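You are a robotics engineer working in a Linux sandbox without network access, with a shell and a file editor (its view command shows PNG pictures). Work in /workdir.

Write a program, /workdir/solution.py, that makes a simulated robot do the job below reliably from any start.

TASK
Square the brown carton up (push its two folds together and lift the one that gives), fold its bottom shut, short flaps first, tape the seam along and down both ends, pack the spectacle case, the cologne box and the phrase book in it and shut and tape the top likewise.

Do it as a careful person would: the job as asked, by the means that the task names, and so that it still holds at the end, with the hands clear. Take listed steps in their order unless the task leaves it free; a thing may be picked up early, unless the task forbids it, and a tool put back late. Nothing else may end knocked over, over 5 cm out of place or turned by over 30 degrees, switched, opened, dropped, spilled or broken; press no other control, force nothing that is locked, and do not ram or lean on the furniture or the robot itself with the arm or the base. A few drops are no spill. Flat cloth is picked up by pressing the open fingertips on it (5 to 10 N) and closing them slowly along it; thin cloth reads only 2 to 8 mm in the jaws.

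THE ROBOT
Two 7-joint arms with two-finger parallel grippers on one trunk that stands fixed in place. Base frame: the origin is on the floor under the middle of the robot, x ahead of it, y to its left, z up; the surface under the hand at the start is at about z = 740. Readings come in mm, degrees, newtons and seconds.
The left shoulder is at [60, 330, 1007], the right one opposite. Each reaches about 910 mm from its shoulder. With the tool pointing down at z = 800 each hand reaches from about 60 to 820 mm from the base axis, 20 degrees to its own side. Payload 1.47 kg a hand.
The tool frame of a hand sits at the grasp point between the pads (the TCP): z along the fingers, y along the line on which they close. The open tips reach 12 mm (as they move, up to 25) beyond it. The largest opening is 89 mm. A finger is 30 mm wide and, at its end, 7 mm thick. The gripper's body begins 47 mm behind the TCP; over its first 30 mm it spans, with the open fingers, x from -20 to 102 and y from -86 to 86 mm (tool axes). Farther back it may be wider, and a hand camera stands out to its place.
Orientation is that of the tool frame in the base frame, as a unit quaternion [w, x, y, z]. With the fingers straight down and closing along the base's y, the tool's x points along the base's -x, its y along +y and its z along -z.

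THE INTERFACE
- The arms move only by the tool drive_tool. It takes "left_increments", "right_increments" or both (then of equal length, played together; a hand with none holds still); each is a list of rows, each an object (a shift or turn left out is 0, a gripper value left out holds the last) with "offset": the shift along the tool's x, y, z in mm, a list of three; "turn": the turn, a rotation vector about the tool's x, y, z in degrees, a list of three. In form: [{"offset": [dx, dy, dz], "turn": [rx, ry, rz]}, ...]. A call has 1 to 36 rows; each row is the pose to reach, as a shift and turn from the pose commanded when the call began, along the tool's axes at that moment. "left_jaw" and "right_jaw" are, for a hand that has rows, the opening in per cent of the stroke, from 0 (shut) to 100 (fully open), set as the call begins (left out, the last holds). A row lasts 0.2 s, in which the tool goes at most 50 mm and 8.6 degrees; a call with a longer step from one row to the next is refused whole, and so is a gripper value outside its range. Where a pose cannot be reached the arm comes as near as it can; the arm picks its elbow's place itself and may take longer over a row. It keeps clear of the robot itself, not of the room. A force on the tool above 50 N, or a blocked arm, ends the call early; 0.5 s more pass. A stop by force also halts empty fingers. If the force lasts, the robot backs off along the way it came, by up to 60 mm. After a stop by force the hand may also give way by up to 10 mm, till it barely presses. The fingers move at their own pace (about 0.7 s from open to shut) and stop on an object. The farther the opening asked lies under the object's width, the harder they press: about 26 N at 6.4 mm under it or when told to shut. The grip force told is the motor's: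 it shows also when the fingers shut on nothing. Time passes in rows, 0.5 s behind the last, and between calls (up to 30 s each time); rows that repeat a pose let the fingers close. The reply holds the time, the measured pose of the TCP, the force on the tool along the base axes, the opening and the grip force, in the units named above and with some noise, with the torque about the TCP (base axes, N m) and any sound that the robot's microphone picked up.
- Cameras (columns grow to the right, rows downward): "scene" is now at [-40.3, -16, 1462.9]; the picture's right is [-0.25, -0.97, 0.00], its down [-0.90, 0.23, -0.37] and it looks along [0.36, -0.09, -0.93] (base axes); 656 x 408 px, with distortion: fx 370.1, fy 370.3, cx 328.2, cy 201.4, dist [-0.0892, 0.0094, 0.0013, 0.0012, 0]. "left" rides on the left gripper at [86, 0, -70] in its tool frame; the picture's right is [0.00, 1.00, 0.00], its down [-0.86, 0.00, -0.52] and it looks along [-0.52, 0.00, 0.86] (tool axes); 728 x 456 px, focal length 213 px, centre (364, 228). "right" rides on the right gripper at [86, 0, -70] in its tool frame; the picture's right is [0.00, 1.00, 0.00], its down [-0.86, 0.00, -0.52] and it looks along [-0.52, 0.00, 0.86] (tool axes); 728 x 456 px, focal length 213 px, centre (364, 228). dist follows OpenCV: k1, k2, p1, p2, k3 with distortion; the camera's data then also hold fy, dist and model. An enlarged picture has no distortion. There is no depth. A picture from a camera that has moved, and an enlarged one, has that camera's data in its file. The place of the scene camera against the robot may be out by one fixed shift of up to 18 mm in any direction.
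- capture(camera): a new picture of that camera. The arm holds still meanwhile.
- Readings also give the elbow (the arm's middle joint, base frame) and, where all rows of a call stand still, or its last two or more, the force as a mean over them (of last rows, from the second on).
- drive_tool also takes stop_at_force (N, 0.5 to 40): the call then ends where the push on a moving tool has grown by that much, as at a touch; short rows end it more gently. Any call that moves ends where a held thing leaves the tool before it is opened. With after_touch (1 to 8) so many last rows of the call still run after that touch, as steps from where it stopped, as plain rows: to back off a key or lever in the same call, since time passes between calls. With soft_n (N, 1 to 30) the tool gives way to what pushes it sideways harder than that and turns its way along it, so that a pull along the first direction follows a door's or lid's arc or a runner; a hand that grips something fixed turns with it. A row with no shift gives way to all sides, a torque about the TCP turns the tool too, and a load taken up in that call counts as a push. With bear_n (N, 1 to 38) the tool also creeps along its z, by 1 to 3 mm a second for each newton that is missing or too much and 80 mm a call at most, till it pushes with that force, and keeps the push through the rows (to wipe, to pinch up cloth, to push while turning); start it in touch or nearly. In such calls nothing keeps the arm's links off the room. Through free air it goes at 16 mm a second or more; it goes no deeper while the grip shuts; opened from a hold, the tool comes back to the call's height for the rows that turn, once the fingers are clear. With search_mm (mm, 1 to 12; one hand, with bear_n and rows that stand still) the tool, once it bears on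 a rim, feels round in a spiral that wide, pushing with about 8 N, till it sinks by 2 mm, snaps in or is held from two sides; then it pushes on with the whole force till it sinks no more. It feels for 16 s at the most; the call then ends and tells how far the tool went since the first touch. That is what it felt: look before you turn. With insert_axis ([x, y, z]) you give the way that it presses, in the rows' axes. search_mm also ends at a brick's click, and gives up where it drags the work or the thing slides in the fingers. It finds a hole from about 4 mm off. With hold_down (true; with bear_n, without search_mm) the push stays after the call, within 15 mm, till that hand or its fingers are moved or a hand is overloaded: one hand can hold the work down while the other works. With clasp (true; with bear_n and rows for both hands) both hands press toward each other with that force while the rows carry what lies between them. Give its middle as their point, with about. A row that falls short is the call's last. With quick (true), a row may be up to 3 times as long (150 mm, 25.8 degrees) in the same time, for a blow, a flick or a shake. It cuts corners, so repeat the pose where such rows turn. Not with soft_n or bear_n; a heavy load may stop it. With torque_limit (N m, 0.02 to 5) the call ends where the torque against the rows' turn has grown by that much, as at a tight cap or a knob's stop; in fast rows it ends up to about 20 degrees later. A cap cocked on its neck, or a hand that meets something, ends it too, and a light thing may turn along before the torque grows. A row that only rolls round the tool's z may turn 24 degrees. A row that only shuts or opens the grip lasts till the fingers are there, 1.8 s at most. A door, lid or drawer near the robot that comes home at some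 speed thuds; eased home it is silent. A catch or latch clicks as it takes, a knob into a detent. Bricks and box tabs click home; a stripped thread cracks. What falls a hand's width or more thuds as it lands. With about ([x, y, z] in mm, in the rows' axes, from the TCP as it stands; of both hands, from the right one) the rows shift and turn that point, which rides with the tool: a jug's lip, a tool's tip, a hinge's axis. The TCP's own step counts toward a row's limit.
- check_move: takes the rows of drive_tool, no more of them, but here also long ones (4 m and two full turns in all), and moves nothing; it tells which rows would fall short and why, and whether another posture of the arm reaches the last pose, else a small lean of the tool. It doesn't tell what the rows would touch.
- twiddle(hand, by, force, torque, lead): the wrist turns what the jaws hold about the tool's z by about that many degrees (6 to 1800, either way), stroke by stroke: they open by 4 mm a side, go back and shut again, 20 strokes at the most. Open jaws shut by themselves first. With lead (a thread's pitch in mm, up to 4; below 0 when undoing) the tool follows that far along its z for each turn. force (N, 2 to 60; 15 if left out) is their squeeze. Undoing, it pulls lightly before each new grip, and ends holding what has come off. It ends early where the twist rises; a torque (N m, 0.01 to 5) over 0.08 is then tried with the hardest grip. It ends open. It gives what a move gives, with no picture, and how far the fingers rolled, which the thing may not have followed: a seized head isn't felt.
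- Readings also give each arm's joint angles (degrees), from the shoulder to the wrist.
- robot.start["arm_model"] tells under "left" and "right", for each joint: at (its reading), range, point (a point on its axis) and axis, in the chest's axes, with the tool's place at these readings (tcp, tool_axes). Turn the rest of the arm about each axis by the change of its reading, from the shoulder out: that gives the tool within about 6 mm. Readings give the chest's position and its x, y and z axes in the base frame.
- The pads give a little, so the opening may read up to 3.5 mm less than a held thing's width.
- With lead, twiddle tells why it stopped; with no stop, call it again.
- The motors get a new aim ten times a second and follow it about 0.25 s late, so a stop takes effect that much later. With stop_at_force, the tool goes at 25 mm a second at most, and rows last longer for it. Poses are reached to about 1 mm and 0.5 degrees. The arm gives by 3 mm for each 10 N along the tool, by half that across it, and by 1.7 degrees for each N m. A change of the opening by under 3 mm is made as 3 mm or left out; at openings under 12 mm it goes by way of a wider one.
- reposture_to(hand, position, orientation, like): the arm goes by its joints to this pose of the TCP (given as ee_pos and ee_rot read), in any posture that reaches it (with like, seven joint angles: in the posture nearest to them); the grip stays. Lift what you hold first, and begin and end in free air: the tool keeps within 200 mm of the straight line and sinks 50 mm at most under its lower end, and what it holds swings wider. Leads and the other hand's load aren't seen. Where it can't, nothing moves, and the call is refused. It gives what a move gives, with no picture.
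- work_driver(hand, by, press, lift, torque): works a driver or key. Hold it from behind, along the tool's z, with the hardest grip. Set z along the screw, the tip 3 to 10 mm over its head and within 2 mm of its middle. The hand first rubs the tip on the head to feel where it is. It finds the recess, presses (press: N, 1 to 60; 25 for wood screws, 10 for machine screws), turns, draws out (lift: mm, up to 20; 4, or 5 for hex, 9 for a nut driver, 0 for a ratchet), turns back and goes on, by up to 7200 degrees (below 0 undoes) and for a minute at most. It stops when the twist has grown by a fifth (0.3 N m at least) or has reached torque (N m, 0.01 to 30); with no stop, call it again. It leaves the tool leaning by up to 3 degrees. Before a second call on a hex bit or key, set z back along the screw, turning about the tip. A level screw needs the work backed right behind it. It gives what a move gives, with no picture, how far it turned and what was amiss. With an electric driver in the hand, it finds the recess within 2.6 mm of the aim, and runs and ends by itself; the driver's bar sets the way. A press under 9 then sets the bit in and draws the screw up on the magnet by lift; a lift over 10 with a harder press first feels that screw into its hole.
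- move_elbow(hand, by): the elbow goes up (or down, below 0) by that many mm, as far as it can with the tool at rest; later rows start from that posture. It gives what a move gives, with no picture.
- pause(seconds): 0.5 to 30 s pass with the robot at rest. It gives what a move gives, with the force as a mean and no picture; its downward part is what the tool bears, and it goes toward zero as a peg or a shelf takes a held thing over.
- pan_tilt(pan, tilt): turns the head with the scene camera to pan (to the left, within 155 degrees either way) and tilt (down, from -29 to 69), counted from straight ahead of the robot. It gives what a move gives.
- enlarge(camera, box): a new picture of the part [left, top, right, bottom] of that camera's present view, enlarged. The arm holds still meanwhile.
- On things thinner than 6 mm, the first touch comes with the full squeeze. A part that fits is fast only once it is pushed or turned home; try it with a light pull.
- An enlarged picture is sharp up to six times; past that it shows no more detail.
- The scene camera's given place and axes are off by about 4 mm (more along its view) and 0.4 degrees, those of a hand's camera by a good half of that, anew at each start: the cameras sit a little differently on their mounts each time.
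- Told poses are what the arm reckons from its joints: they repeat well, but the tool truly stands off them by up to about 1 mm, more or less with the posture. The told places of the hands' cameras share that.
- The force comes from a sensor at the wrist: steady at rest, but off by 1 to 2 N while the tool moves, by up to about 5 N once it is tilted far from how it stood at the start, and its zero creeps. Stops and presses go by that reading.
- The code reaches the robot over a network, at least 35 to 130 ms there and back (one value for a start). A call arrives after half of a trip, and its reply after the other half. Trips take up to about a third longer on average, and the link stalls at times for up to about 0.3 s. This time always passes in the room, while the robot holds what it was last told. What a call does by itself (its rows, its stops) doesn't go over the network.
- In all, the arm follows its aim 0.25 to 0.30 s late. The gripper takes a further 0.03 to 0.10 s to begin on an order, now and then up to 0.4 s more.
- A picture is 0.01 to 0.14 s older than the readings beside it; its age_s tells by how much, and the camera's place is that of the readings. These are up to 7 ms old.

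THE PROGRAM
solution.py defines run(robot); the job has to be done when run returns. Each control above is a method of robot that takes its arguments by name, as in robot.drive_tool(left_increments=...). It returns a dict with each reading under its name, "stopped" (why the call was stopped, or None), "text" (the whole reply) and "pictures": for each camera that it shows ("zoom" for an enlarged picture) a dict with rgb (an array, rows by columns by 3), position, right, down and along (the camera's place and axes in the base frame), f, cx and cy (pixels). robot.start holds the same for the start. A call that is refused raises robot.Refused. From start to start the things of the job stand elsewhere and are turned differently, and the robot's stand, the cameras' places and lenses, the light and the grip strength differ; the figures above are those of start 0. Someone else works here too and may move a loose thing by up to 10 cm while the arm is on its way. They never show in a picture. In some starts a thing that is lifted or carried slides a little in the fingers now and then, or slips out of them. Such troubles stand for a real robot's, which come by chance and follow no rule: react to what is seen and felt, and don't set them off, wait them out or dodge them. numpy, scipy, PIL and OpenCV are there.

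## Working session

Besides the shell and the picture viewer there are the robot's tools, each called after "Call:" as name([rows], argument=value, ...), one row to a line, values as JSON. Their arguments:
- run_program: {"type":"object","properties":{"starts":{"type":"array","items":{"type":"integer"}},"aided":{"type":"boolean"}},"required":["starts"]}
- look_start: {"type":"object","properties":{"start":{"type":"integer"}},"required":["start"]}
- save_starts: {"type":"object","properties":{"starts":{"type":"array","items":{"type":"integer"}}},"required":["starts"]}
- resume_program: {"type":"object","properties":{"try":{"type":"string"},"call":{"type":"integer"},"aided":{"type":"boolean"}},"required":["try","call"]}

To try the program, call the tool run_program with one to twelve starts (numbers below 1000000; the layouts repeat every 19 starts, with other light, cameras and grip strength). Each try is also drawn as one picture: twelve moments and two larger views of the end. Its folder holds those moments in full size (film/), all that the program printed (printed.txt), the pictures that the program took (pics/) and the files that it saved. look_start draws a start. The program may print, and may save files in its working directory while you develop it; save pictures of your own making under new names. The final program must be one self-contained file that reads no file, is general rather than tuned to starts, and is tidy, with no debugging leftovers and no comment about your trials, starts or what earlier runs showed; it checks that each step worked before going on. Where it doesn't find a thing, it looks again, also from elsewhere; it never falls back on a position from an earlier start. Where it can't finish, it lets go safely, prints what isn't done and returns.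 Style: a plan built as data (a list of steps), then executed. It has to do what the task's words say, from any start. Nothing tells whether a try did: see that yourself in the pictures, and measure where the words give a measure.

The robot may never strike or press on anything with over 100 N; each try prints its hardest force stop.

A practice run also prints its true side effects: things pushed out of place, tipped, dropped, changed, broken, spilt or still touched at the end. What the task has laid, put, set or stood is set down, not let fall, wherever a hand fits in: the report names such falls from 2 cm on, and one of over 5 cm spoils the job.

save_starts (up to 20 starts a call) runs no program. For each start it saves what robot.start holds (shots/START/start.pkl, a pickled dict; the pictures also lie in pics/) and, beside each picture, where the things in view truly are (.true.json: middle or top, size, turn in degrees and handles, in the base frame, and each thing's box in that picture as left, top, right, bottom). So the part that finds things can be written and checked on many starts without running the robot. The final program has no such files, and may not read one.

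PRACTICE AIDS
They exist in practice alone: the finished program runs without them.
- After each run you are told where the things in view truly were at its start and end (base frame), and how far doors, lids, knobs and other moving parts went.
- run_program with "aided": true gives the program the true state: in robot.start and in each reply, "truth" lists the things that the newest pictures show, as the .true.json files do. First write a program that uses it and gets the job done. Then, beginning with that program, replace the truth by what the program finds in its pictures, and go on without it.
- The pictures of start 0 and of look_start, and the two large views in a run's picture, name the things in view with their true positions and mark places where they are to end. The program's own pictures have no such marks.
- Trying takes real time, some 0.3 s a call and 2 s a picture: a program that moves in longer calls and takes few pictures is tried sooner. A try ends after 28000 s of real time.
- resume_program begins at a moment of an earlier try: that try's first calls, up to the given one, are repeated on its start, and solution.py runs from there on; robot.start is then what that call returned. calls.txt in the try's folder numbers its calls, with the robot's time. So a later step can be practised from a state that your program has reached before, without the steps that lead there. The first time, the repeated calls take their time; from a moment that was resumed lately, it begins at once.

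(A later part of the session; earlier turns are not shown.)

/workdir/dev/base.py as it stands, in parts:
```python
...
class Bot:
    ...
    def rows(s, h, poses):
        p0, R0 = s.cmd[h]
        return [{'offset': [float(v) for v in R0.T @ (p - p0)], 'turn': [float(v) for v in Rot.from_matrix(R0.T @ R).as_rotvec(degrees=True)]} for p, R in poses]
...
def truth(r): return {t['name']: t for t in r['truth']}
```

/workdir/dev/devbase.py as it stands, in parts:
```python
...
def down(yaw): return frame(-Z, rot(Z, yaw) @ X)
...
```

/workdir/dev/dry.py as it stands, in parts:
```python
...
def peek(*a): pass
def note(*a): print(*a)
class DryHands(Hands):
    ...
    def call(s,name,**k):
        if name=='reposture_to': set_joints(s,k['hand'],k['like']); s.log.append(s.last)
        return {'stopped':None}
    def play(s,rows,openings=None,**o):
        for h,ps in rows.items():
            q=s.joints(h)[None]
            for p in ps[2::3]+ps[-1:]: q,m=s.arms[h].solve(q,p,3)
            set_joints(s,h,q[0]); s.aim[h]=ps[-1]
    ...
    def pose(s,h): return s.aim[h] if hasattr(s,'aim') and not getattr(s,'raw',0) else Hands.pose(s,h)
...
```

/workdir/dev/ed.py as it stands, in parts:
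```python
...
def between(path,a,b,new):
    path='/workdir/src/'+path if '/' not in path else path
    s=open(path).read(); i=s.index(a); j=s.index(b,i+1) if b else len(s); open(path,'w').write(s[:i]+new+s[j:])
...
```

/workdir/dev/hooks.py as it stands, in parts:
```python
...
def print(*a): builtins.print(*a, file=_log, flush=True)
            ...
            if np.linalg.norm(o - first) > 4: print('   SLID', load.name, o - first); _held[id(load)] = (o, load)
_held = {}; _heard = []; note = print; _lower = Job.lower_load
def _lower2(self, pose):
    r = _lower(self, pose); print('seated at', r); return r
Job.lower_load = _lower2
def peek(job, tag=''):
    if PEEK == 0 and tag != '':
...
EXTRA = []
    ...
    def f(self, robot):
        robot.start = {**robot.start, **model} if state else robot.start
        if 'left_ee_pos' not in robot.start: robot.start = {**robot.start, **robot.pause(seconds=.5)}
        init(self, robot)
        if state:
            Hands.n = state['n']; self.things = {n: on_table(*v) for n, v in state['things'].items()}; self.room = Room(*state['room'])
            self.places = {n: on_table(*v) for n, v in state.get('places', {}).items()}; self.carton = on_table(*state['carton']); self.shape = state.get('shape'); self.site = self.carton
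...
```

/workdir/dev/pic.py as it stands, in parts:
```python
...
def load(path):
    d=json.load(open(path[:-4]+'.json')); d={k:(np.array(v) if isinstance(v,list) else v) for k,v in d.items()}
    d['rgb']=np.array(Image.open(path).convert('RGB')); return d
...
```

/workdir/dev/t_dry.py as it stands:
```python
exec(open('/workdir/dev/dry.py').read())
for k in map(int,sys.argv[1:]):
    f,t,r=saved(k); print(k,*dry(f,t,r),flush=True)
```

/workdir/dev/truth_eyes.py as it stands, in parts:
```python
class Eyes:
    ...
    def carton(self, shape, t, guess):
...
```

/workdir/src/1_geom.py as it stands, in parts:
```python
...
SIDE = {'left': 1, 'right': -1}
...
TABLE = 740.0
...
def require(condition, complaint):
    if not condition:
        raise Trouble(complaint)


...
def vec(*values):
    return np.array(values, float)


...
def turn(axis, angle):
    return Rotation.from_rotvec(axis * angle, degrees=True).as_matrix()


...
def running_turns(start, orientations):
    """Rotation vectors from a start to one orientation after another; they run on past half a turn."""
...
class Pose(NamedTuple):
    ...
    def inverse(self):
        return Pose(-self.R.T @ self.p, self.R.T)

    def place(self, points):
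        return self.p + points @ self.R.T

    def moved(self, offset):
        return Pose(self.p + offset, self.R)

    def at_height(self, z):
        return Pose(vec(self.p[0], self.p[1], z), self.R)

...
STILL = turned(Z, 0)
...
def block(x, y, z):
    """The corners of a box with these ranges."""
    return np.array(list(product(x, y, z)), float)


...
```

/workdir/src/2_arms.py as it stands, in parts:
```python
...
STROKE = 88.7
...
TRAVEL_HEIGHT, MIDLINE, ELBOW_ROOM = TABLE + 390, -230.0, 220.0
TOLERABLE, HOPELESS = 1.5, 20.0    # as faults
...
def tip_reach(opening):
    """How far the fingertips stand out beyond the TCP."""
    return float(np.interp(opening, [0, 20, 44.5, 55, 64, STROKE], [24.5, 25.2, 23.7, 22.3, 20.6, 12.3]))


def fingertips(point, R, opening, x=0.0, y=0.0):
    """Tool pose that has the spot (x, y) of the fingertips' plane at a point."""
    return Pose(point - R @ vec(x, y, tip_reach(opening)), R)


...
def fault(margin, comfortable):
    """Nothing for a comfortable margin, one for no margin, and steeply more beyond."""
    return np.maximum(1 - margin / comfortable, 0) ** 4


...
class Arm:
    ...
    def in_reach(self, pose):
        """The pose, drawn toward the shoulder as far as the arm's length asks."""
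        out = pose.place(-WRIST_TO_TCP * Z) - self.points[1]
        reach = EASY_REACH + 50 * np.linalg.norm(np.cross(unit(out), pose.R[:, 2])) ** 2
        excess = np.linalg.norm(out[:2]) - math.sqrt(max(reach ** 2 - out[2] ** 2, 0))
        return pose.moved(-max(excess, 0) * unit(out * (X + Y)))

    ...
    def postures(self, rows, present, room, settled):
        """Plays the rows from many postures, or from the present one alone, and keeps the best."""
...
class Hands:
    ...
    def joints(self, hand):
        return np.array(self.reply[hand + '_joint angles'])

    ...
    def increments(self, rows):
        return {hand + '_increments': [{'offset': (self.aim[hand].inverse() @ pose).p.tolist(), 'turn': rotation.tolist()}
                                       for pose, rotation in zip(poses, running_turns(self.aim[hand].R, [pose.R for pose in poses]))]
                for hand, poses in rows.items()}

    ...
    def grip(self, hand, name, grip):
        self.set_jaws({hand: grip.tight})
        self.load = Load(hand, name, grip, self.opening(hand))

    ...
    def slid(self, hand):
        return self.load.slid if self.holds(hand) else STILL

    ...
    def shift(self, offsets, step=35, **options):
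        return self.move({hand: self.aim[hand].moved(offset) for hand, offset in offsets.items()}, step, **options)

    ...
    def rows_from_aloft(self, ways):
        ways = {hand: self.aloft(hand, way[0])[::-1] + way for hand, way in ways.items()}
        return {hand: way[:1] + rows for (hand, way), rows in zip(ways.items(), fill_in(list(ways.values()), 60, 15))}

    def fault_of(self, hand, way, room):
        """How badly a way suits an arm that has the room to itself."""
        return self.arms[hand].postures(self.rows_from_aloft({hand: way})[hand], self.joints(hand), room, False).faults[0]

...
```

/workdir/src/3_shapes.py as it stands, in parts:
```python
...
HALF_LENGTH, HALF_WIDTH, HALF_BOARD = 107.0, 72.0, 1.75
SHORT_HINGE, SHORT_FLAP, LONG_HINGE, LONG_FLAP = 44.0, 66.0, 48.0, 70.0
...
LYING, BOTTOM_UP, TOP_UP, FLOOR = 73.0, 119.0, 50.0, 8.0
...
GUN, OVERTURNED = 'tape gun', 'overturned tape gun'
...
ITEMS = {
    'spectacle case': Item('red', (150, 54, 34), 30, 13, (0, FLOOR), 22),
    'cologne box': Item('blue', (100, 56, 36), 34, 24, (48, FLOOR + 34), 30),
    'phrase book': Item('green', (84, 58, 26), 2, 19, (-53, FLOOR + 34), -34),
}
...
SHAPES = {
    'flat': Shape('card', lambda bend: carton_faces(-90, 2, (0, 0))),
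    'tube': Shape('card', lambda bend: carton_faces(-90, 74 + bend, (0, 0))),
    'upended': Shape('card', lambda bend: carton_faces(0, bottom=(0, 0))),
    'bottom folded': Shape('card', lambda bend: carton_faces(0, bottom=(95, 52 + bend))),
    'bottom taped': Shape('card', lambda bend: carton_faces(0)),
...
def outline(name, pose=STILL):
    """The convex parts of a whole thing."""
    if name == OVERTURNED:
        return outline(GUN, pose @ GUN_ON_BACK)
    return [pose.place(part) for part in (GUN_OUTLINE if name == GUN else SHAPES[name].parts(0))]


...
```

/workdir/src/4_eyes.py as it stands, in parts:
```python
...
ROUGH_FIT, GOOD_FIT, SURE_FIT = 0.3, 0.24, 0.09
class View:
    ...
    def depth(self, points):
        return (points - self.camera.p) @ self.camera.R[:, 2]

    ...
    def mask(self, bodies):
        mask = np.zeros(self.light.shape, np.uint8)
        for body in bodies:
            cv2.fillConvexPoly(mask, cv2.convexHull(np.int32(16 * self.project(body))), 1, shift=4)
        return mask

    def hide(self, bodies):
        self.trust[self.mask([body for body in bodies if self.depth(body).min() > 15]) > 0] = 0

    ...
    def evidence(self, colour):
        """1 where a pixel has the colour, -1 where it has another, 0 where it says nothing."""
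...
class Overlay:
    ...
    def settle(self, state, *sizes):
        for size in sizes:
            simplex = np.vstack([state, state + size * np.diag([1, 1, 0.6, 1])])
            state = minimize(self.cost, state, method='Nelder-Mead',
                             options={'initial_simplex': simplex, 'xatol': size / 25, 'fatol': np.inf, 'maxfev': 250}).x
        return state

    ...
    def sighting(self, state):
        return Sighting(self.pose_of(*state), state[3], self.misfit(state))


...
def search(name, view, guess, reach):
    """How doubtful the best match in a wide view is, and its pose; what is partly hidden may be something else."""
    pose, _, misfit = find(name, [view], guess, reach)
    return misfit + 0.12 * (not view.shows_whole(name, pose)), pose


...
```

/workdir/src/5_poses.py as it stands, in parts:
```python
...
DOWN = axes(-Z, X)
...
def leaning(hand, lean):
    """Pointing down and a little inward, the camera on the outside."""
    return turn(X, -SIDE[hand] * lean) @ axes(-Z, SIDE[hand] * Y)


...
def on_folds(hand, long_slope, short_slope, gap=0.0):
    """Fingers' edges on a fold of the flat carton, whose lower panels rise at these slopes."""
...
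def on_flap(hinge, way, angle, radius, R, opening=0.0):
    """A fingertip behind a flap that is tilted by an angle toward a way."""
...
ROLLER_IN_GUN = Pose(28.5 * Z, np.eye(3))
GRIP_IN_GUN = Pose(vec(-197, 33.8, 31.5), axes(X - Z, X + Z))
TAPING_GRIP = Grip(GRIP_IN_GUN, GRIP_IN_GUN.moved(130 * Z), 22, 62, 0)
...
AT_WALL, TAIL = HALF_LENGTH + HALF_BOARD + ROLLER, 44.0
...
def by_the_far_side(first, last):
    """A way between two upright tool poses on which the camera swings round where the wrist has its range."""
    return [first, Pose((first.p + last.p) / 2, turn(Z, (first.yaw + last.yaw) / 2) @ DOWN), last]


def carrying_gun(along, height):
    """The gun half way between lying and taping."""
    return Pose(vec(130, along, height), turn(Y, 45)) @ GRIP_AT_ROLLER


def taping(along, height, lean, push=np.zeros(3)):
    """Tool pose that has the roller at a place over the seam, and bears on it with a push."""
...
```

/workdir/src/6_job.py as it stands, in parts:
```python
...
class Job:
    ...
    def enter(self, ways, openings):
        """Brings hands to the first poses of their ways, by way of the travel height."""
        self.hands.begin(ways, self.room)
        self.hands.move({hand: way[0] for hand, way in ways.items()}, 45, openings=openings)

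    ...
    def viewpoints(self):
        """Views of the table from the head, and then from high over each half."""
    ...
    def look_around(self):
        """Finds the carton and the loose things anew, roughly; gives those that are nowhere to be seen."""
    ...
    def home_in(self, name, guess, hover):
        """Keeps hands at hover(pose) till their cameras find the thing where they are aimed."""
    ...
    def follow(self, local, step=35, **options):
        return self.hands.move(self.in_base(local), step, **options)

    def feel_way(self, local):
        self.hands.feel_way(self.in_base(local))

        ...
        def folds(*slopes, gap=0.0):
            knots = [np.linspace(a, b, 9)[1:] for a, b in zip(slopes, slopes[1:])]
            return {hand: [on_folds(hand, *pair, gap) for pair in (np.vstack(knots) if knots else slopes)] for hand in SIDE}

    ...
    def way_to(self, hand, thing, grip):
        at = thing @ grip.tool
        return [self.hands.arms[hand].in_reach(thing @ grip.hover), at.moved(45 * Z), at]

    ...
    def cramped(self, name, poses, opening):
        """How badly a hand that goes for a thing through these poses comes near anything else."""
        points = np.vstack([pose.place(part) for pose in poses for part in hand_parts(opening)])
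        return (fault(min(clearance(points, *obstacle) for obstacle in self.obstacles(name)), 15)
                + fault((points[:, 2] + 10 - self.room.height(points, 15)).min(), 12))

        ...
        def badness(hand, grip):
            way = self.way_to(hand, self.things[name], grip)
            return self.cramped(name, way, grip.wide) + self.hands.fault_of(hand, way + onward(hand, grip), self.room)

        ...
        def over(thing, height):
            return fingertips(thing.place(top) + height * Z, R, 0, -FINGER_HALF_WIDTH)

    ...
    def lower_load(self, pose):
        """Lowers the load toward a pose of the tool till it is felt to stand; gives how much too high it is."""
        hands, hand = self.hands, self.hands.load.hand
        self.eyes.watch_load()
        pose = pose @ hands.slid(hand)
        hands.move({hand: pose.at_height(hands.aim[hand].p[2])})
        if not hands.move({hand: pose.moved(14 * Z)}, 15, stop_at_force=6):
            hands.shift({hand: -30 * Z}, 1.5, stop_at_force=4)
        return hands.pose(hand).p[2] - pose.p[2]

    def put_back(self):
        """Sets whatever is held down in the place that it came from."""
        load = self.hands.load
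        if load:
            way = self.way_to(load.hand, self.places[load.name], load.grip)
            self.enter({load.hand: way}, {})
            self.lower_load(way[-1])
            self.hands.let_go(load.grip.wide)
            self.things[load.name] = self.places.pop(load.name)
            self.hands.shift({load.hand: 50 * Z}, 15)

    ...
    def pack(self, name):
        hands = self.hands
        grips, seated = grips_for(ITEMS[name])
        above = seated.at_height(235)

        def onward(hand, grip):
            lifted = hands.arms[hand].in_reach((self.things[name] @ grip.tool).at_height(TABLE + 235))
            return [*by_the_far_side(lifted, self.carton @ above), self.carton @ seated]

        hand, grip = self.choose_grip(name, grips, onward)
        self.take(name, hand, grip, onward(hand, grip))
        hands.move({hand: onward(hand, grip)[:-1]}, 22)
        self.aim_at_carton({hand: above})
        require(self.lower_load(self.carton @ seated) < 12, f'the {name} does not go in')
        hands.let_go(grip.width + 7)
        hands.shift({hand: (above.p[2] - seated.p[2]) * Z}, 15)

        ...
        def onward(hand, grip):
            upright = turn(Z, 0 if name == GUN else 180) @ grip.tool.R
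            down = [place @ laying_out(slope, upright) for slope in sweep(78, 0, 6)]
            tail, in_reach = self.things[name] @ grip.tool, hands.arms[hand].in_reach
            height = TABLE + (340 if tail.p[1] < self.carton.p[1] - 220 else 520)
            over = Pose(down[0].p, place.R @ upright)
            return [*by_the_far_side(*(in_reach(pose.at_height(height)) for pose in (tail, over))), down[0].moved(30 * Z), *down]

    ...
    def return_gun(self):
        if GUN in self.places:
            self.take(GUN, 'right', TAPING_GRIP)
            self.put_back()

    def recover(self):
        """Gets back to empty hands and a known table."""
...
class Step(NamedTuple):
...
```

```bash
cd /workdir && sed -n '238,252p' runs/064_start112/calls.txt | cut -c1-260; grep -h "seated at" runs/0[56]*/log.txt | awk '$3>8' ; grep -h "put back at" runs/0[3-6]*/log.txt | awk '{print int($4/3)*3}' | sort -n | uniq -c; python3 - <<'E'
import json
for l in open('/workdir/runs/064_start112/truth.jsonl'):
    d=json.loads(l)
    for t in d['truth']:
        if 'gun' in t['name'] and 170<d['n']<300: print(d['n'],t['centre'],t['yaw'],t['tilt'])
E
ls runs/064_start112/pics | awk -F_ '$1>235 && $1<262' | tr '\n' ' '
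```

```text
238 436.8 s drive_tool
239 438.5 s drive_tool
240 441.2 s drive_tool
241 443.0 s reposture_to
242 443.1 s check_move
243 443.9 s drive_tool
244 446.8 s drive_tool
245 446.8 s capture
246 447.9 s drive_tool
247 452.7 s drive_tool
248 454.7 s drive_tool
249 456.1 s drive_tool
250 458.6 s drive_tool
251 461.9 s reposture_to
252 464.8 s reposture_to
seated at [ 0.7 -0.7  2.9]
seated at [ 0.2  0.1 -0.7]
seated at [ 0.6  0.3 -0.6]
seated at [1.  0.  2.4]
seated at [ 0.9 -0.6 -0.5]
seated at [ 0.1 -0.3 -0.6]
seated at [ 0.4 -0.8  1.8]
seated at [ 0.7 -0.5 -0.9]
seated at [ 0.3  0.3 -0.4]
seated at [ 0.7 -0.6  2.3]
seated at [-0.1 -0.1 -0.4]
seated at [ 0.2 -0.8 -0.5]
seated at [ 0.5 -0.3  2.9]
seated at [ 0.6 -0.4 -0.4]
seated at [ 0.2 -0.2  0.1]
seated at [1.  0.5 1.2]
seated at [ 0.2  0.2 -1.4]
seated at [ 0.5  0.2 -0. ]
seated at [0.8 0.7 1.8]
seated at [-0.2 -0.1 -0.5]
seated at [0.6 0.5 0.2]
seated at [0.4 0.5 3.3]
seated at [ 0.5 -0.8 -0.3]
seated at [ 0.7 -0.5  0.3]
seated at [-0.1 -0.7  2. ]
seated at [ 0.3 -0.3 -0.4]
seated at 9.166666666666629
seated at 48.32048277564593
seated at 35.883359469786456
     44 0
      1 3
178 [537.0, -552.0, 769.0] -1.0 0
180 [537.0, -552.0, 769.0] -1.0 0
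185 [537.0, -551.0, 769.0] -1.0 0
195 [399.0, -49.0, 1051.0] -177.0 91
196 [399.0, -49.0, 1050.0] -177.0 91
210 [397.0, -43.0, 1051.0] -168.0 91
245 [546.0, -529.0, 897.0] -14.0 2
256 [548.0, -530.0, 769.0] -14.0 0
257 [548.0, -530.0, 769.0] -14.0 0
258 [548.0, -530.0, 769.0] -14.0 0
259 [548.0, -530.0, 769.0] -14.0 0
267 [548.0, -530.0, 769.0] -14.0 0
286 [548.0, -530.0, 769.0] -14.0 0
287 [548.0, -530.0, 769.0] -14.0 0
288 [548.0, -530.0, 769.0] -14.0 0
295 [548.0, -530.0, 769.0] -14.0 0
296 [548.0, -530.0, 769.0] -14.0 0
243_right.json 243_right.png 
```

```bash
cd /workdir && python3 - <<'E'
from PIL import Image
import glob
a=Image.open('runs/064_start112/pics/243_right.png'); fs=sorted(glob.glob('runs/064_start112/film/*')); print([f.split('/')[-1] for f in fs])
b=Image.open(sorted(glob.glob('runs/064_start112/pics/*_scene.png'))[1])
W=Image.new('RGB',(728+656,456)); W.paste(a,(0,0)); W.paste(b,(728,0)); W.save('/tmp/s.png')
E
grep -n "" runs/064_start112/printed.txt | head -5
```

```text
['00_0s.png', '01_60s.png', '02_124s.png', '03_254s.png', '04_447s.png', '05_583s.png', '06_674s.png', '07_769s.png', '08_835s.png', '09_1001s.png', '10_1103s.png', '11_1115s.png']
```

View /tmp/s.png

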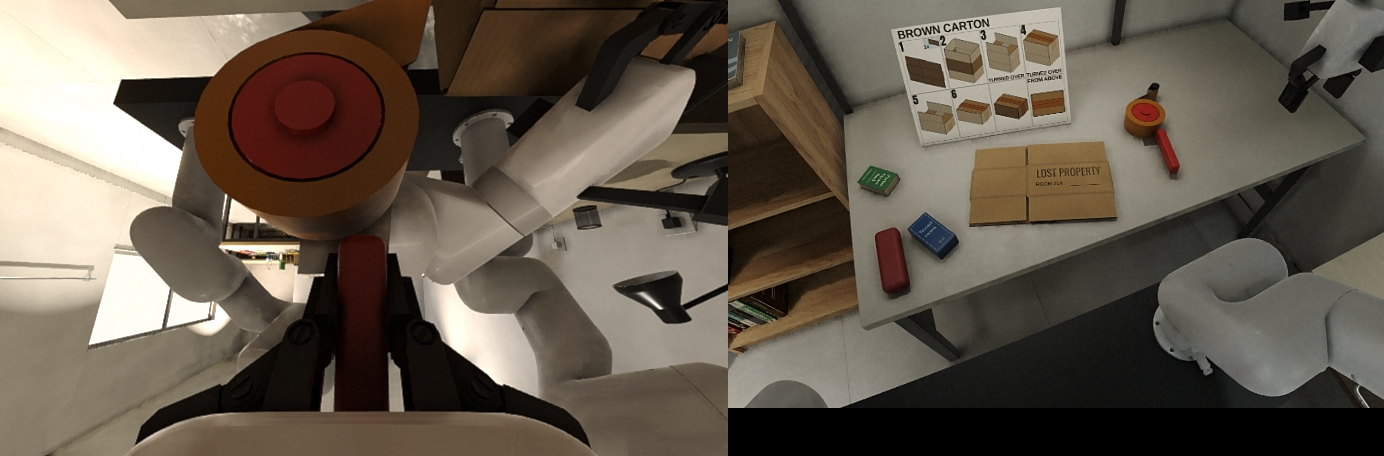

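```bash
cd /workdir && dev/do <<'E'
sub(J,'''till it is felt to stand; gives how much too high it is."""''','''till it is felt to stand; tells whether it got there."""''')
sub(J,"        return hands.pose(hand).p[2] - pose.p[2]\n","        note('seated at', hands.pose(hand).p[2] - pose.p[2])\n        return hands.pose(hand).p[2] < pose.p[2] + 12\n")
sub(J,"            self.lower_load(way[-1])\n","            if not self.lower_load(way[-1]):\n                self.hands.shift({load.hand: 40 * Z}, 15)\n                self.lower_load(way[-1])\n")
sub(J,"require(self.lower_load(self.carton @ seated) < 12, ","require(self.lower_load(self.carton @ seated), ")
E
python3 - <<'E'
import re
s=open('/workdir/dev/hooks.py').read()
s=s.replace("; _lower = Job.lower_load\ndef _lower2(self, pose):\n    r = _lower(self, pose); print('seated at', r); return r\nJob.lower_load = _lower2\n","\n")
open('/workdir/dev/hooks.py','w').write(s)
E
grep -n "_lower" dev/hooks.py; awk 'length>120 {print FILENAME":"FNR": "length": "$0}' src/*.py
```

```text
src/2_arms.py:29: 134:     finger = [block((-17, 17), (half - 2, half + 14), (-22, tip_reach(opening) + 2)), block((-16, 16), (half, half + 45), (-55, -30))]
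src/2_arms.py:185: 122:         return {hand + '_increments': [{'offset': (self.aim[hand].inverse() @ pose).p.tolist(), 'turn': rotation.tolist()}
src/2_arms.py:186: 133:                                        for pose, rotation in zip(poses, running_turns(self.aim[hand].R, [pose.R for pose in poses]))]
src/2_arms.py:269: 121:         """The pose at a height where neither the hand nor its load can swing into anything, and that on its own side."""
src/2_arms.py:297: 122:         return self.arms[hand].postures(self.rows_from_aloft({hand: way})[hand], self.joints(hand), room, False).faults[0]
src/2_arms.py:329: 125:         verdict = self.call('check_move', **self.increments({hand: [rows[hand][i] for i in picks] for hand in rows}))['text']
src/2_arms.py:356: 122:             bodies += [point + 52 * block(*[(-1, 1)] * 3) for point in arm.skeleton(self.joints(hand)[None])[0, :TCP - 1]]
src/4_eyes.py:17: 124:         self.camera = Pose(np.array(picture['position']), np.column_stack([picture[k] for k in ('right', 'down', 'along')]))
src/4_eyes.py:156: 126:     return overlay.sighting(min((overlay.settle(vec(0, 0, angle, 0), 8, 4, 1.5) for angle in (-20, 0, 20)), key=overlay.cost))
src/4_eyes.py:197: 122:     return np.sum(view.evidence(colour)[view.mask([mouth]) > 0] > 0.5) * (view.depth(carton.p + TOP_UP * Z) / view.f) ** 2
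src/5_poses.py:57: 121:     return on_flap(vec(0, -5 * SIDE[hand], BOTTOM_UP + LONG_HINGE) - HALF_WIDTH * way, way, angle, 52, leaning(hand, 35))
src/6_job.py:53: 122:             self.enter({hand: [Pose(vec(470, MIDLINE + 230 * side, TRAVEL_HEIGHT), turn(Y, -30) @ DOWN)]}, {hand: STROKE})
src/6_job.py:92: 132:         return {hand: [(carton or self.carton) @ pose @ self.hands.slid(hand) for pose in ([way] if isinstance(way, Pose) else way)]
src/6_job.py:183: 124:             return {hand: [on_folds(hand, *pair, gap) for pair in (np.vstack(knots) if knots else slopes)] for hand in SIDE}
src/6_job.py:192: 122:         self.carton = self.carton.moved(np.mean([hands.pose(hand).p - (self.carton @ beside[hand]).p for hand in SIDE], 0)
src/6_job.py:326: 126:         """The hand and the grip that suit best, once the thing lies clear; onward(hand, grip) gives the poses that follow."""
src/6_job.py:333: 121:             worst, hand, grip = min(((badness(*choice), *choice) for choice in product(SIDE, grips)), key=lambda c: c[0])
src/6_job.py:340: 124:         """Draws a thing that is out of a hand's reach or too hemmed in for its grip to a better place, with a fingertip."""
src/6_job.py:380: 122:         self.things[name] = self.home_in(name, self.things[name], lambda thing: {hand: self.way_to(hand, thing, grip)[0]})
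src/6_job.py:422: 124:         way_in = [carrying_gun(-AT_WALL - 60, top + 85), carrying_gun(AT_WALL + 35, top + 85), taping(AT_WALL + 40, top, 0)]
src/6_job.py:489: 129:         self.follow({'right': [taping(-AT_WALL, seam, 55, -9 * Z), *[taping(-AT_WALL - 10, top + up, 55) for up in (4, -8)]]}, 4)
src/6_job.py:528: 129:             return [*by_the_far_side(*(in_reach(pose.at_height(height)) for pose in (tail, over))), down[0].moved(30 * Z), *down]
src/6_job.py:548: 131:             view.hide([part for name, pose in self.things.items() if SHAPES[name].colour == 'red' for part in outline(name, pose)])
src/6_job.py:557: 127:         """Sees to it that the tape gun can be taken again after a fall, and that the carton has not been left shoved aside."""
src/6_job.py:562: 134:         if name == OVERTURNED or self.cramped(name, way, TAPING_GRIP.wide) + self.hands.fault_of('right', way, self.room) > TOLERABLE:
src/6_job.py:610: 121:         return [Step(title, [partial(job.take, GUN, 'right', TAPING_GRIP), partial(job.lay_strip, middle), job.put_back],
```

```bash
cd /workdir && dev/do <<'E'
sub(A,'''    finger = [block((-17, 17), (half - 2, half + 14), (-22, tip_reach(opening) + 2)), block((-16, 16), (half, half + 45), (-55, -30))]
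''','''    finger = [block((-17, 17), (half - 2, half + 14), (-22, tip_reach(opening) + 2)),
              block((-16, 16), (half, half + 45), (-55, -30))]
''')
between(A,"    def increments(self, rows):","    def play(self",'''    def increments(self, rows):
        def from_aim(aim, poses):
            return [{'offset': (aim.inverse() @ pose).p.tolist(), 'turn': rotation.tolist()}
                    for pose, rotation in zip(poses, running_turns(aim.R, [pose.R for pose in poses]))]

        return {hand + '_increments': from_aim(self.aim[hand], poses) for hand, poses in rows.items()}

''')
sub(A,'''"""The pose at a height where neither the hand nor its load can swing into anything, and that on its own side."""''','''"""The pose at a height where neither hand nor load can swing into anything, and that on its own side."""''')
sub(A,'''        return self.arms[hand].postures(self.rows_from_aloft({hand: way})[hand], self.joints(hand), room, False).faults[0]
''','''        rows = self.rows_from_aloft({hand: way})[hand]
        return self.arms[hand].postures(rows, self.joints(hand), room, False).faults[0]
''')
sub(A,'''        verdict = self.call('check_move', **self.increments({hand: [rows[hand][i] for i in picks] for hand in rows}))['text']
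        return [hand for hand in rows if f'{hand} hand would fall short' in verdict]
''','''        reply = self.call('check_move', **self.increments({hand: [rows[hand][i] for i in picks] for hand in rows}))
        return [hand for hand in rows if f'{hand} hand would fall short' in reply['text']]
''')
sub(A,'''        bodies = []
        for hand, arm''','''        bodies, cube = [], block(*[(-52, 52)] * 3)
        for hand, arm''')
sub(A,"point + 52 * block(*[(-1, 1)] * 3) for","point + cube for")
sub(E,'''        self.camera = Pose(np.array(picture['position']), np.column_stack([picture[k] for k in ('right', 'down', 'along')]))
''','''        self.camera = Pose(vec(*picture['position']), np.array([picture['right'], picture['down'], picture['along']]).T)
''')
sub(E,'''    return overlay.sighting(min((overlay.settle(vec(0, 0, angle, 0), 8, 4, 1.5) for angle in (-20, 0, 20)), key=overlay.cost))
''','''    states = [overlay.settle(vec(0, 0, angle, 0), 8, 4, 1.5) for angle in (-20, 0, 20)]
    return overlay.sighting(min(states, key=overlay.cost))
''')
sub(E,'''    return np.sum(view.evidence(colour)[view.mask([mouth]) > 0] > 0.5) * (view.depth(carton.p + TOP_UP * Z) / view.f) ** 2
''','''    pixel = view.depth(carton.p + TOP_UP * Z) / view.f
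    return np.sum(view.evidence(colour)[view.mask([mouth]) > 0] > 0.5) * pixel ** 2
''')
sub(P,'''    return on_flap(vec(0, -5 * SIDE[hand], BOTTOM_UP + LONG_HINGE) - HALF_WIDTH * way, way, angle, 52, leaning(hand, 35))
''','''    hinge = vec(0, -5 * SIDE[hand], BOTTOM_UP + LONG_HINGE) - HALF_WIDTH * way
    return on_flap(hinge, way, angle, 52, leaning(hand, 35))
''')
sub(J,'''            self.enter({hand: [Pose(vec(470, MIDLINE + 230 * side, TRAVEL_HEIGHT), turn(Y, -30) @ DOWN)]}, {hand: STROKE})
''','''            lookout = Pose(vec(470, MIDLINE + 230 * side, TRAVEL_HEIGHT), turn(Y, -30) @ DOWN)
            self.enter({hand: [lookout]}, {hand: STROKE})
''')
sub(G,'''def in_turn(*moves):''','''def as_way(poses):
    return [poses] if isinstance(poses, Pose) else list(poses)


def in_turn(*moves):''')
sub(J,'''        return {hand: [(carton or self.carton) @ pose @ self.hands.slid(hand) for pose in ([way] if isinstance(way, Pose) else way)]
''','''        return {hand: [(carton or self.carton) @ pose @ self.hands.slid(hand) for pose in as_way(way)]
''')
sub(A,'''        ways = {hand: [self.aim[hand]] + ([way] if isinstance(way, Pose) else list(way))
                for hand, way in ways.items()}
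''','''        ways = {hand: [self.aim[hand]] + as_way(way) for hand, way in ways.items()}
''')
sub(J,'''        def folds(*slopes, gap=0.0):
            knots = [np.linspace(a, b, 9)[1:] for a, b in zip(slopes, slopes[1:])]
            return {hand: [on_folds(hand, *pair, gap) for pair in (np.vstack(knots) if knots else slopes)] for hand in SIDE}
''','''        def folds(*slopes):
            pairs = np.vstack([np.linspace(first, last, 9)[1:] for first, last in zip(slopes, slopes[1:])])
            return {hand: [on_folds(hand, *pair) for pair in pairs] for hand in SIDE}
''')
sub(J,'''        self.carton = self.carton.moved(np.mean([hands.pose(hand).p - (self.carton @ beside[hand]).p for hand in SIDE], 0)
                                        @ self.carton.R[:, 1] * self.carton.R[:, 1])
''','''        off_middle = np.mean([(self.carton.inverse() @ hands.pose(hand)).p[1] - beside[hand].p[1] for hand in SIDE])
        self.carton = self.carton @ STILL.moved(off_middle * Y)
''')
sub(J,"self.carton @ Pose(52 * Y, np.eye(3))","self.carton @ STILL.moved(52 * Y)")
sub(E,"@ Pose(-middle * (X + Y), np.eye(3))","@ STILL.moved(-middle * (X + Y))")
sub(P,"ROLLER_IN_GUN = Pose(28.5 * Z, np.eye(3))\n","")
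sub(P,"GRIP_AT_ROLLER = ROLLER_IN_GUN.inverse() @ GRIP_IN_GUN","GRIP_AT_ROLLER = GRIP_IN_GUN.moved(-28.5 * Z)")
sub(J,'''"""The hand and the grip that suit best, once the thing lies clear; onward(hand, grip) gives the poses that follow."""''','''"""The hand and grip that suit best, once the thing lies clear; onward(hand, grip) gives what follows."""''')
sub(J,'''            worst, hand, grip = min(((badness(*choice), *choice) for choice in product(SIDE, grips)), key=lambda c: c[0])
            note('pack fault', worst)
            if worst < TOLERABLE''','''            least, hand, grip = min(((badness(*choice), *choice) for choice in product(SIDE, grips)), key=itemgetter(0))
            note('pack fault', least)
            if least < TOLERABLE''')
sub(J,"min(options, key=lambda option: option[0])","min(options, key=itemgetter(0))")
sub(G,"from itertools import product\n","from itertools import product\nfrom operator import itemgetter\n")
sub(J,'''"""Draws a thing that is out of a hand's reach or too hemmed in for its grip to a better place, with a fingertip."""''','''"""With a fingertip, draws a thing that is out of reach or too hemmed in for a grip to a better place."""''')
sub(J,'''        self.things[name] = self.home_in(name, self.things[name], lambda thing: {hand: self.way_to(hand, thing, grip)[0]})
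''','''        self.things[name] = self.home_in(name, self.things[name], lambda seen: {hand: self.way_to(hand, seen, grip)[0]})
''')
sub(J,'''        way_in = [carrying_gun(-AT_WALL - 60, top + 85), carrying_gun(AT_WALL + 35, top + 85), taping(AT_WALL + 40, top, 0)]
''','''        way_in = [carrying_gun(-AT_WALL - 60, top + 85), carrying_gun(AT_WALL + 35, top + 85),
                  taping(AT_WALL + 40, top, 0)]
''')
sub(J,'''        self.follow({'right': [taping(-AT_WALL, seam, 55, -9 * Z), *[taping(-AT_WALL - 10, top + up, 55) for up in (4, -8)]]}, 4)
''','''        over_the_edge = [taping(-AT_WALL - 10, top + up, 55) for up in (4, -8)]
        self.follow({'right': [taping(-AT_WALL, seam, 55, -9 * Z), *over_the_edge]}, 4)
''')
sub(J,'''            return [*by_the_far_side(*(in_reach(pose.at_height(height)) for pose in (tail, over))), down[0].moved(30 * Z), *down]
''','''            across = by_the_far_side(in_reach(tail.at_height(height)), in_reach(over.at_height(height)))
            return [*across, down[0].moved(30 * Z), *down]
''')
sub(J,'''        options = []
        for view in self.viewpoints():
            view.hide([part for name, pose in self.things.items() if SHAPES[name].colour == 'red' for part in outline(name, pose)])
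''','''        options, red = [], {name: pose for name, pose in self.things.items() if SHAPES[name].colour == 'red'}
        for view in self.viewpoints():
            view.hide([part for name, pose in red.items() for part in outline(name, pose)])
''')
sub(J,'''"""Sees to it that the tape gun can be taken again after a fall, and that the carton has not been left shoved aside."""''','''"""Sees to it that the tape gun can be taken again after a fall, and that the carton is still on its site."""''')
sub(J,'''        way = self.way_to('right', self.things[name], TAPING_GRIP)
        if name == OVERTURNED or self.cramped(name, way, TAPING_GRIP.wide) + self.hands.fault_of('right', way, self.room) > TOLERABLE:
''','''        if name == OVERTURNED or self.awkwardness(name, 'right', TAPING_GRIP) > TOLERABLE:
''')
sub(J,'''    def choose_grip(self''','''    def awkwardness(self, name, hand, grip, onward=()):
        """How badly a grip on a thing and the poses that follow suit a hand."""
        way = self.way_to(hand, self.things[name], grip)
        return self.cramped(name, way, grip.wide) + self.hands.fault_of(hand, [*way, *onward], self.room)

    def choose_grip(self''')
sub(J,'''        def badness(hand, grip):
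            way = self.way_to(hand, self.things[name], grip)
            return self.cramped(name, way, grip.wide) + self.hands.fault_of(hand, way + onward(hand, grip), self.room)

''','')
sub(J,'''min(((badness(*choice), *choice) for choice in product(SIDE, grips)), key=itemgetter(0))''','''min(((self.awkwardness(name, *choice, onward(*choice)), *choice)
                                     for choice in product(SIDE, grips)), key=itemgetter(0))''')
sub(J,'''        return [Step(title, [partial(job.take, GUN, 'right', TAPING_GRIP), partial(job.lay_strip, middle), job.put_back],
                     partial(job.is_taped, shape, middle)),
''','''        actions = [partial(job.take, GUN, 'right', TAPING_GRIP), partial(job.lay_strip, middle), job.put_back]
        return [Step(title, actions, partial(job.is_taped, shape, middle)),
''')
sub(J,"with suppress(Trouble):\n                measure()","with suppress(Trouble, ValueError):\n                measure()")
E
awk 'length>120 {print FILENAME":"FNR": "length": "$0}' src/*.py; grep -n "ROLLER_IN_GUN" -r src dev | head; python3 dev/t_dry.py 8 3
```

```text
8 [ 380. -210.] [1656.4  186. ] [0.15, 0.58, 0.04, 0.7, 0.0, 0.43, 0.71, 0.12, 0.17, 0.05, 0.07, 0.37, 0.69, 0.0, 0.17] [0.14, 0.05, 0.07]
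3 [ 380. -210.] [1749.8  178.6] [0.19, 0.38, 0.04, 0.67, 0.0, 0.43, 0.71, 0.12, 0.17, 0.07, 0.11, 0.44, 0.66, 0.0, 0.17] [0.09, 0.07, 0.11]
```

```bash
cd /workdir && dev/build final && cp solution.py /tmp/final_064.py && dev/build quiet; awk '/^== 5/,0' runs/061_start92/log.txt | grep -v " q \[" | cut -c1-130 | head -50; cat dev/x_drop.py; python3 - <<'E'
import json
last=None
for l in open('/workdir/runs/061_start92/truth.jsonl'):
    d=json.loads(l)
    for t in d['truth']:
        if 'gun' in t['name']:
            k=(t['centre'],t['yaw'],t['tilt'],t['size'])
            if k!=last: print(d['n'],*k); last=k
E
```

```text
== 5 tape the bottom call 131 t 261
   see tape gun [r] at [ 614.2 -584.6] -8.7 bend 0 misfit 0.02 moved 8 err [-1.1  0.5] -0.7
   inhand tape gun [ 0.3  0.  -0.2] 0.2 misfit 0.03 true centre [ 38.1 -17.   41.7]
INJECT tape gun at [ 424 -521 1035] call 150
   149 >> heard: thud
   at ['lay_strip:1419', 'enter:1026', 'begin:489', 'withdraw:436', 'move:397', '_play2:1771', 'set_jaws:407', '_play2:1773', 'pla
Could not tape the bottom: the tape gun slipped out of the fingers.
   see bottom folded [s] at [ 378.6 -252.4] -5.1 bend 8 misfit 0.03 moved 8 err [ 7.1 -1.4] -1.1
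   see spectacle case [s] at [343.7 130.9] -40.2 bend 0 misfit 0.05 moved 1 err [ 8.7 -0.1] -1.2
   see cologne box [s] at [544.  173.8] -5.0 bend 0 misfit 0.02 moved 1 err [9.  0.8] 2.0
   see phrase book [s] at [488.6  86.7] 46.2 bend -0 misfit 0.02 moved 58 err [ 5.6 -1.3] -1.8
   see tape gun [s] at [ 571.  -615.5] 28.7 bend -0 misfit 0.31 moved 53 err [ 3.7 -1.4] -17.3
   see overturned tape gun [s] at [ 434.7 -484.2] 60.8 bend -0 misfit 0.14 moved 206 err [  63.2 -233.2] 64.8
   see tape gun [s] at [ 572.1 -618.2] 28.3 bend -0 misfit 0.31 moved 54 err [ 4.7 -3. ] -17.7
   see overturned tape gun [s] at [ 433.6 -481.9] 61.2 bend -0 misfit 0.13 moved 208 err [  62.1 -230.9] 65.2
   see tape gun [s] at [ 573.5 -614.8] 29.9 bend 1 misfit 0.31 moved 51 err [ 6.8 -3.9] -16.1
   see overturned tape gun [s] at [ 434.2 -486.9] 61.3 bend -0 misfit 0.15 moved 205 err [  62.7 -235.9] 65.3
   see tape gun [s] at [ 567.9 -617.7] 28.8 bend -0 misfit 0.30 moved 57 err [ 0.7 -3.8] -17.2
   see overturned tape gun [s] at [ 431.7 -481.5] 61.9 bend -0 misfit 0.11 moved 210 err [  60.2 -230.5] 65.9
pack fault 0.281168343282236
   see overturned tape gun [r] at [ 231.6 -906.7] -129.2 bend 0 misfit 0.32 moved 470 err [-139.9 -655.7] -125.2
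   at ['recover:1571', 'retrieve_gun:1556', 'lay_out:1522', 'take:1372', 'home_in:1071', 'require:35'] call 170
Could not tape the bottom: "overturned tape gun" is not where it was seen.
   see bottom folded [s] at [ 378.3 -252.5] -5.1 bend 6 misfit 0.03 moved 0 err [ 6.8 -1.5] -1.1
   see spectacle case [s] at [343.7 130.6] -40.2 bend -0 misfit 0.05 moved 0 err [ 8.7 -0.4] -1.2
   see cologne box [s] at [544.  173.6] -5.1 bend 0 misfit 0.02 moved 0 err [9.  0.6] 1.9
   see phrase book [s] at [488.2  86.6] 46.4 bend 0 misfit 0.02 moved 0 err [ 5.2 -1.4] -1.6
   see tape gun [s] at [ 571.6 -624.6] 27.0 bend 8 misfit 0.31 moved 58 err [ 3.7 -6.1] -19.0
   see overturned tape gun [s] at [ 434.  -483.7] 61.1 bend -0 misfit 0.13 moved 207 err [  62.5 -232.7] 65.1
   see tape gun [s] at [ 569.6 -617.4] 28.2 bend 0 misfit 0.31 moved 55 err [ 2.2 -2. ] -17.8
   see overturned tape gun [s] at [ 434.4 -482.3] 60.9 bend -0 misfit 0.13 moved 207 err [  62.9 -231.3] 64.9
   see tape gun [s] at [ 571.9 -617. ] 29.0 bend 4 misfit 0.32 moved 53 err [ 4.8 -3.6] -17.0
   see overturned tape gun [s] at [ 437.9 -485.1] 60.9 bend 0 misfit 0.13 moved 202 err [  66.4 -234.1] 64.9
   see tape gun [s] at [ 572.  -624.8] 26.7 bend 2 misfit 0.30 moved 58 err [ 4.  -5.6] -19.3
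   see overturned tape gun [s] at [ 433.9 -482.8] 60.8 bend 0 misfit 0.12 moved 207 err [  62.4 -231.8] 64.8
pack fault 0.2723391608127761
   see overturned tape gun [r] at [ 230.9 -907.2] -129.1 bend 0 misfit 0.31 moved 470 err [-140.6 -656.2] -125.1
   at ['recover:1571', 'retrieve_gun:1556', 'lay_out:1522', 'take:1372', 'home_in:1071', 'require:35'] call 190
Could not tape the bottom: "overturned tape gun" is not where it was seen.
   see bottom folded [s] at [ 378.6 -251.5] -5.0 bend 3 misfit 0.03 moved 1 err [ 7.1 -0.5] -1.0
   see spectacle case [s] at [343.2 131.6] -40.3 bend -0 misfit 0.05 moved 1 err [8.2 0.6] -1.3
   see cologne box [s] at [545.  172.9] -6.6 bend 0 misfit 0.02 moved 1 err [10.  -0.1] 0.4
   see phrase book [s] at [488.5  86.9] 47.2 bend 1 misfit 0.02 moved 0 err [ 5.5 -1.1] -0.8
   see tape gun [s] at [ 571.  -620.6] 27.7 bend 6 misfit 0.30 moved 56 err [ 3.4 -3.9] -18.3
   see overturned tape gun [s] at [ 434.6 -483.6] 61.2 bend 0 misfit 0.13 moved 206 err [  63.1 -232.6] 65.2
   see tape gun [s] at [ 568.1 -619.7] 27.7 bend 6 misfit 0.31 moved 58 err [ 0.5 -2.9] -18.3
   see overturned tape gun [s] at [ 435.2 -483.2] 60.7 bend -0 misfit 0.14 moved 206 err [  63.7 -232.2] 64.7
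   see tape gun [s] at [ 573.9 -612.6] 30.1 bend 1 misfit 0.32 moved 49 err [ 7.3 -2. ] -15.9
   see overturned tape gun [s] at [ 439.9 -484.6] 60.2 bend 1 misfit 0.13 moved 201 err [  68.4 -233.6] 64.2
   see tape gun [s] at [ 569.3 -615.1] 29.2 bend 10 misfit 0.31 moved 54 err [ 2.3 -2.2] -16.8
import random
_play = Hands.play; _rng = random.Random()
BUDGET = {'gun': _rng.uniform(0, 5000), 'item': _rng.uniform(0, 2400)}
def _play2(self, rows, openings=None, **options):
    load = self.load; kind = load and ('gun' if load.name == GUN else 'item' if load.name in ITEMS else None)
    if kind in BUDGET and load.hand in rows and load.first_seen:
        way = [self.aim[load.hand]] + rows[load.hand]
        for i, (a, b) in enumerate(zip(way, way[1:])):
            BUDGET[kind] -= a.gap(b)[0]
            if BUDGET[kind] < 0:
                del BUDGET[kind]
                _play(self, {h: r[:i + 1] for h, r in rows.items()}, openings, **options)
                print('INJECT', load.name, 'at', self.aim[load.hand].p.astype(int), 'call', Hands.n + 2)
                self.set_jaws({load.hand: load.opening + 7}); self.set_jaws({load.hand: load.grip.tight})
                return _play(self, {h: r[i:] for h, r in rows.items()}, None, **options)
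    return _play(self, rows, openings, **options)
Hands.play = _play2
20 [483.0, -514.0, 769.0] -8.0 0 [307.0, 125.0, 58.0]
146 [483.0, -513.0, 769.0] -9.0 0 [307.0, 125.0, 58.0]
157 [419.0, -638.0, 786.0] 46.0 90 [307.0, 125.0, 58.0]
```

```bash
cd /workdir && ls runs/061_start92/pics/*.png | sed 's/.*\///' | tr '\n' ' ' | cut -c1-900; python3 - <<'E'
from PIL import Image
import glob
d='runs/061_start92/pics/'
s=sorted(glob.glob(d+'*_scene.png')); r=sorted(glob.glob(d+'*_right.png'))
s=[f for f in s if int(f.split('/')[-1][:3])>150]; r=[f for f in r if int(f.split('/')[-1][:3])>150]
a=Image.open(s[1]); b=Image.open(r[0])
W=Image.new('RGB',(728+656,456)); W.paste(b,(0,0)); W.paste(a,(728,0)); W.save('/tmp/s.png')
E
```

```text
000_left.png 000_right.png 000_scene.png 013_scene.png 015_scene.png 016_scene.png 023_left.png 024_right.png 042_left.png 043_right.png 046_scene.png 055_left.png 056_right.png 085_left.png 086_right.png 087_scene.png 095_left.png 096_right.png 118_left.png 119_right.png 120_scene.png 127_left.png 128_right.png 155_left.png 156_right.png 157_scene.png 167_right.png 173_right.png 185_scene.png 187_scene.png 189_scene.png 191_scene.png 193_scene.png 198_right.png 206_scene.png 208_scene.png 210_scene.png 212_scene.png 214_scene.png 219_right.png 227_scene.png 229_scene.png 231_scene.png 233_scene.png 235_scene.png 240_right.png 248_scene.png 250_scene.png 252_scene.png 254_scene.png 256_scene.png 261_left.png 266_right.png 276_right.png 283_scene.png 285_scene.png 287_scene.png 289_scene.png 291_scene.png 296_right.png 297_scene.png 
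```

View /tmp/s.png

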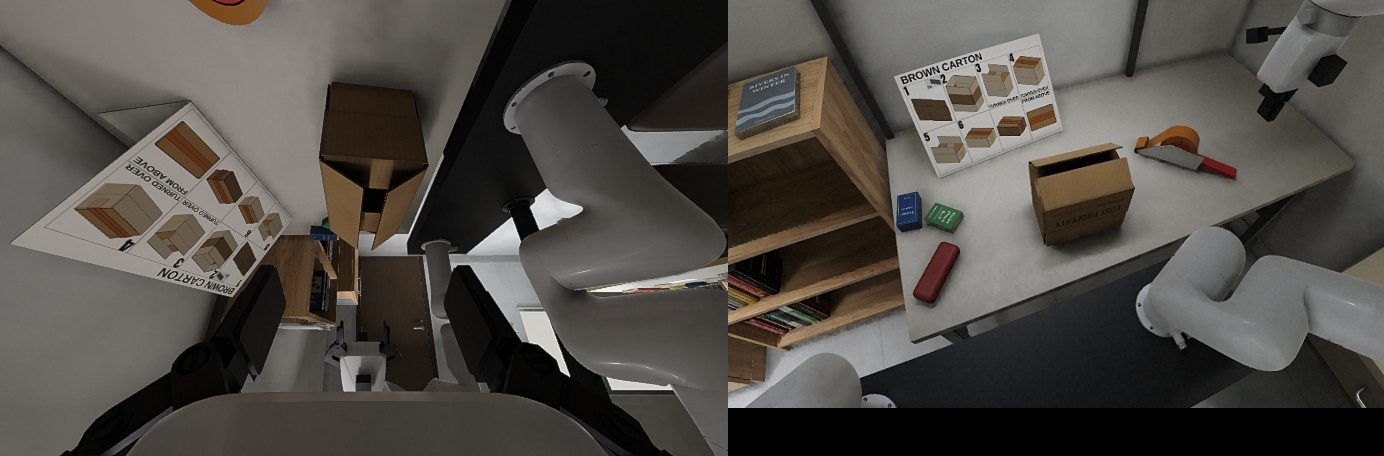

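```bash
cd /workdir && cp -r src /tmp/src_bak_064 && dev/do <<'E'
between(J,"    def find_gun(self):","        if name == OVERTURNED or self.awk",'''    def topple(self, name, gun):
        """Passes a fingertip just over the roll of a lying gun; one that stands on its edge falls over."""
        roll = (gun @ STILL.moved(outline(name)[0].mean(0))).at_height(TABLE + 92).p
        ways = [[fingertips(roll + part * across, DOWN, 0) for part in (-85, 0, 45)]
                for across in (gun.R[:, 1], -gun.R[:, 1])]
        way = min(ways, key=lambda way: self.cramped(name, way, 0) + fault(way[-1].p[0] - self.room.front - 60, 100))
        self.enter({'right': [way[0].moved(80 * Z), *way]}, {'right': 0})
        self.hands.feel_way({'right': way})

    def find_gun(self):
        """Where the tape gun has landed and which way up, and how doubtful that is."""
        options, red = [], {name: pose for name, pose in self.things.items() if SHAPES[name].colour == 'red'}
        for view in self.viewpoints():
            view.hide([part for name, pose in red.items() for part in outline(name, pose)])
            options += [(*search(name, view, self.places[GUN], 800), name) for name in (GUN, OVERTURNED)]
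            doubt, pose, name = min(options, key=itemgetter(0))
            if doubt <= SURE_FIT:
                break
        require(doubt < ROUGH_FIT, 'the tape gun is nowhere to be seen')
        return pose, name, doubt

    def retrieve_gun(self):
        """Sees to it that the tape gun can be taken again after a fall, and that the carton is still on its site."""
        self.things = {name: pose for name, pose in self.things.items() if name in ITEMS}
        self.look_around()
        pose, name, doubt = self.find_gun()
        if doubt > SURE_FIT:
            self.topple(name, pose)
            pose, name, _ = self.find_gun()
        self.things[name] = pose
''')
E
cat > dev/x_edge.py <<'E'
def _edge(job):
    job.places[GUN] = job.things[GUN]; job.recover(); job.return_gun(); peek(job, 'end')
EXTRA.append(_edge)
E
dev/build quiet from=61:5 s=92 to=5 extra=dev/x_edge.py; sed -n '148,153p' runs/061_start92/calls.txt
```

```text
resume 061_start92 131
148 286.6 s drive_tool
149 287.6 s drive_tool
150 288.6 s drive_tool
151 293.4 s drive_tool
152 295.5 s reposture_to
153 295.6 s check_move
```

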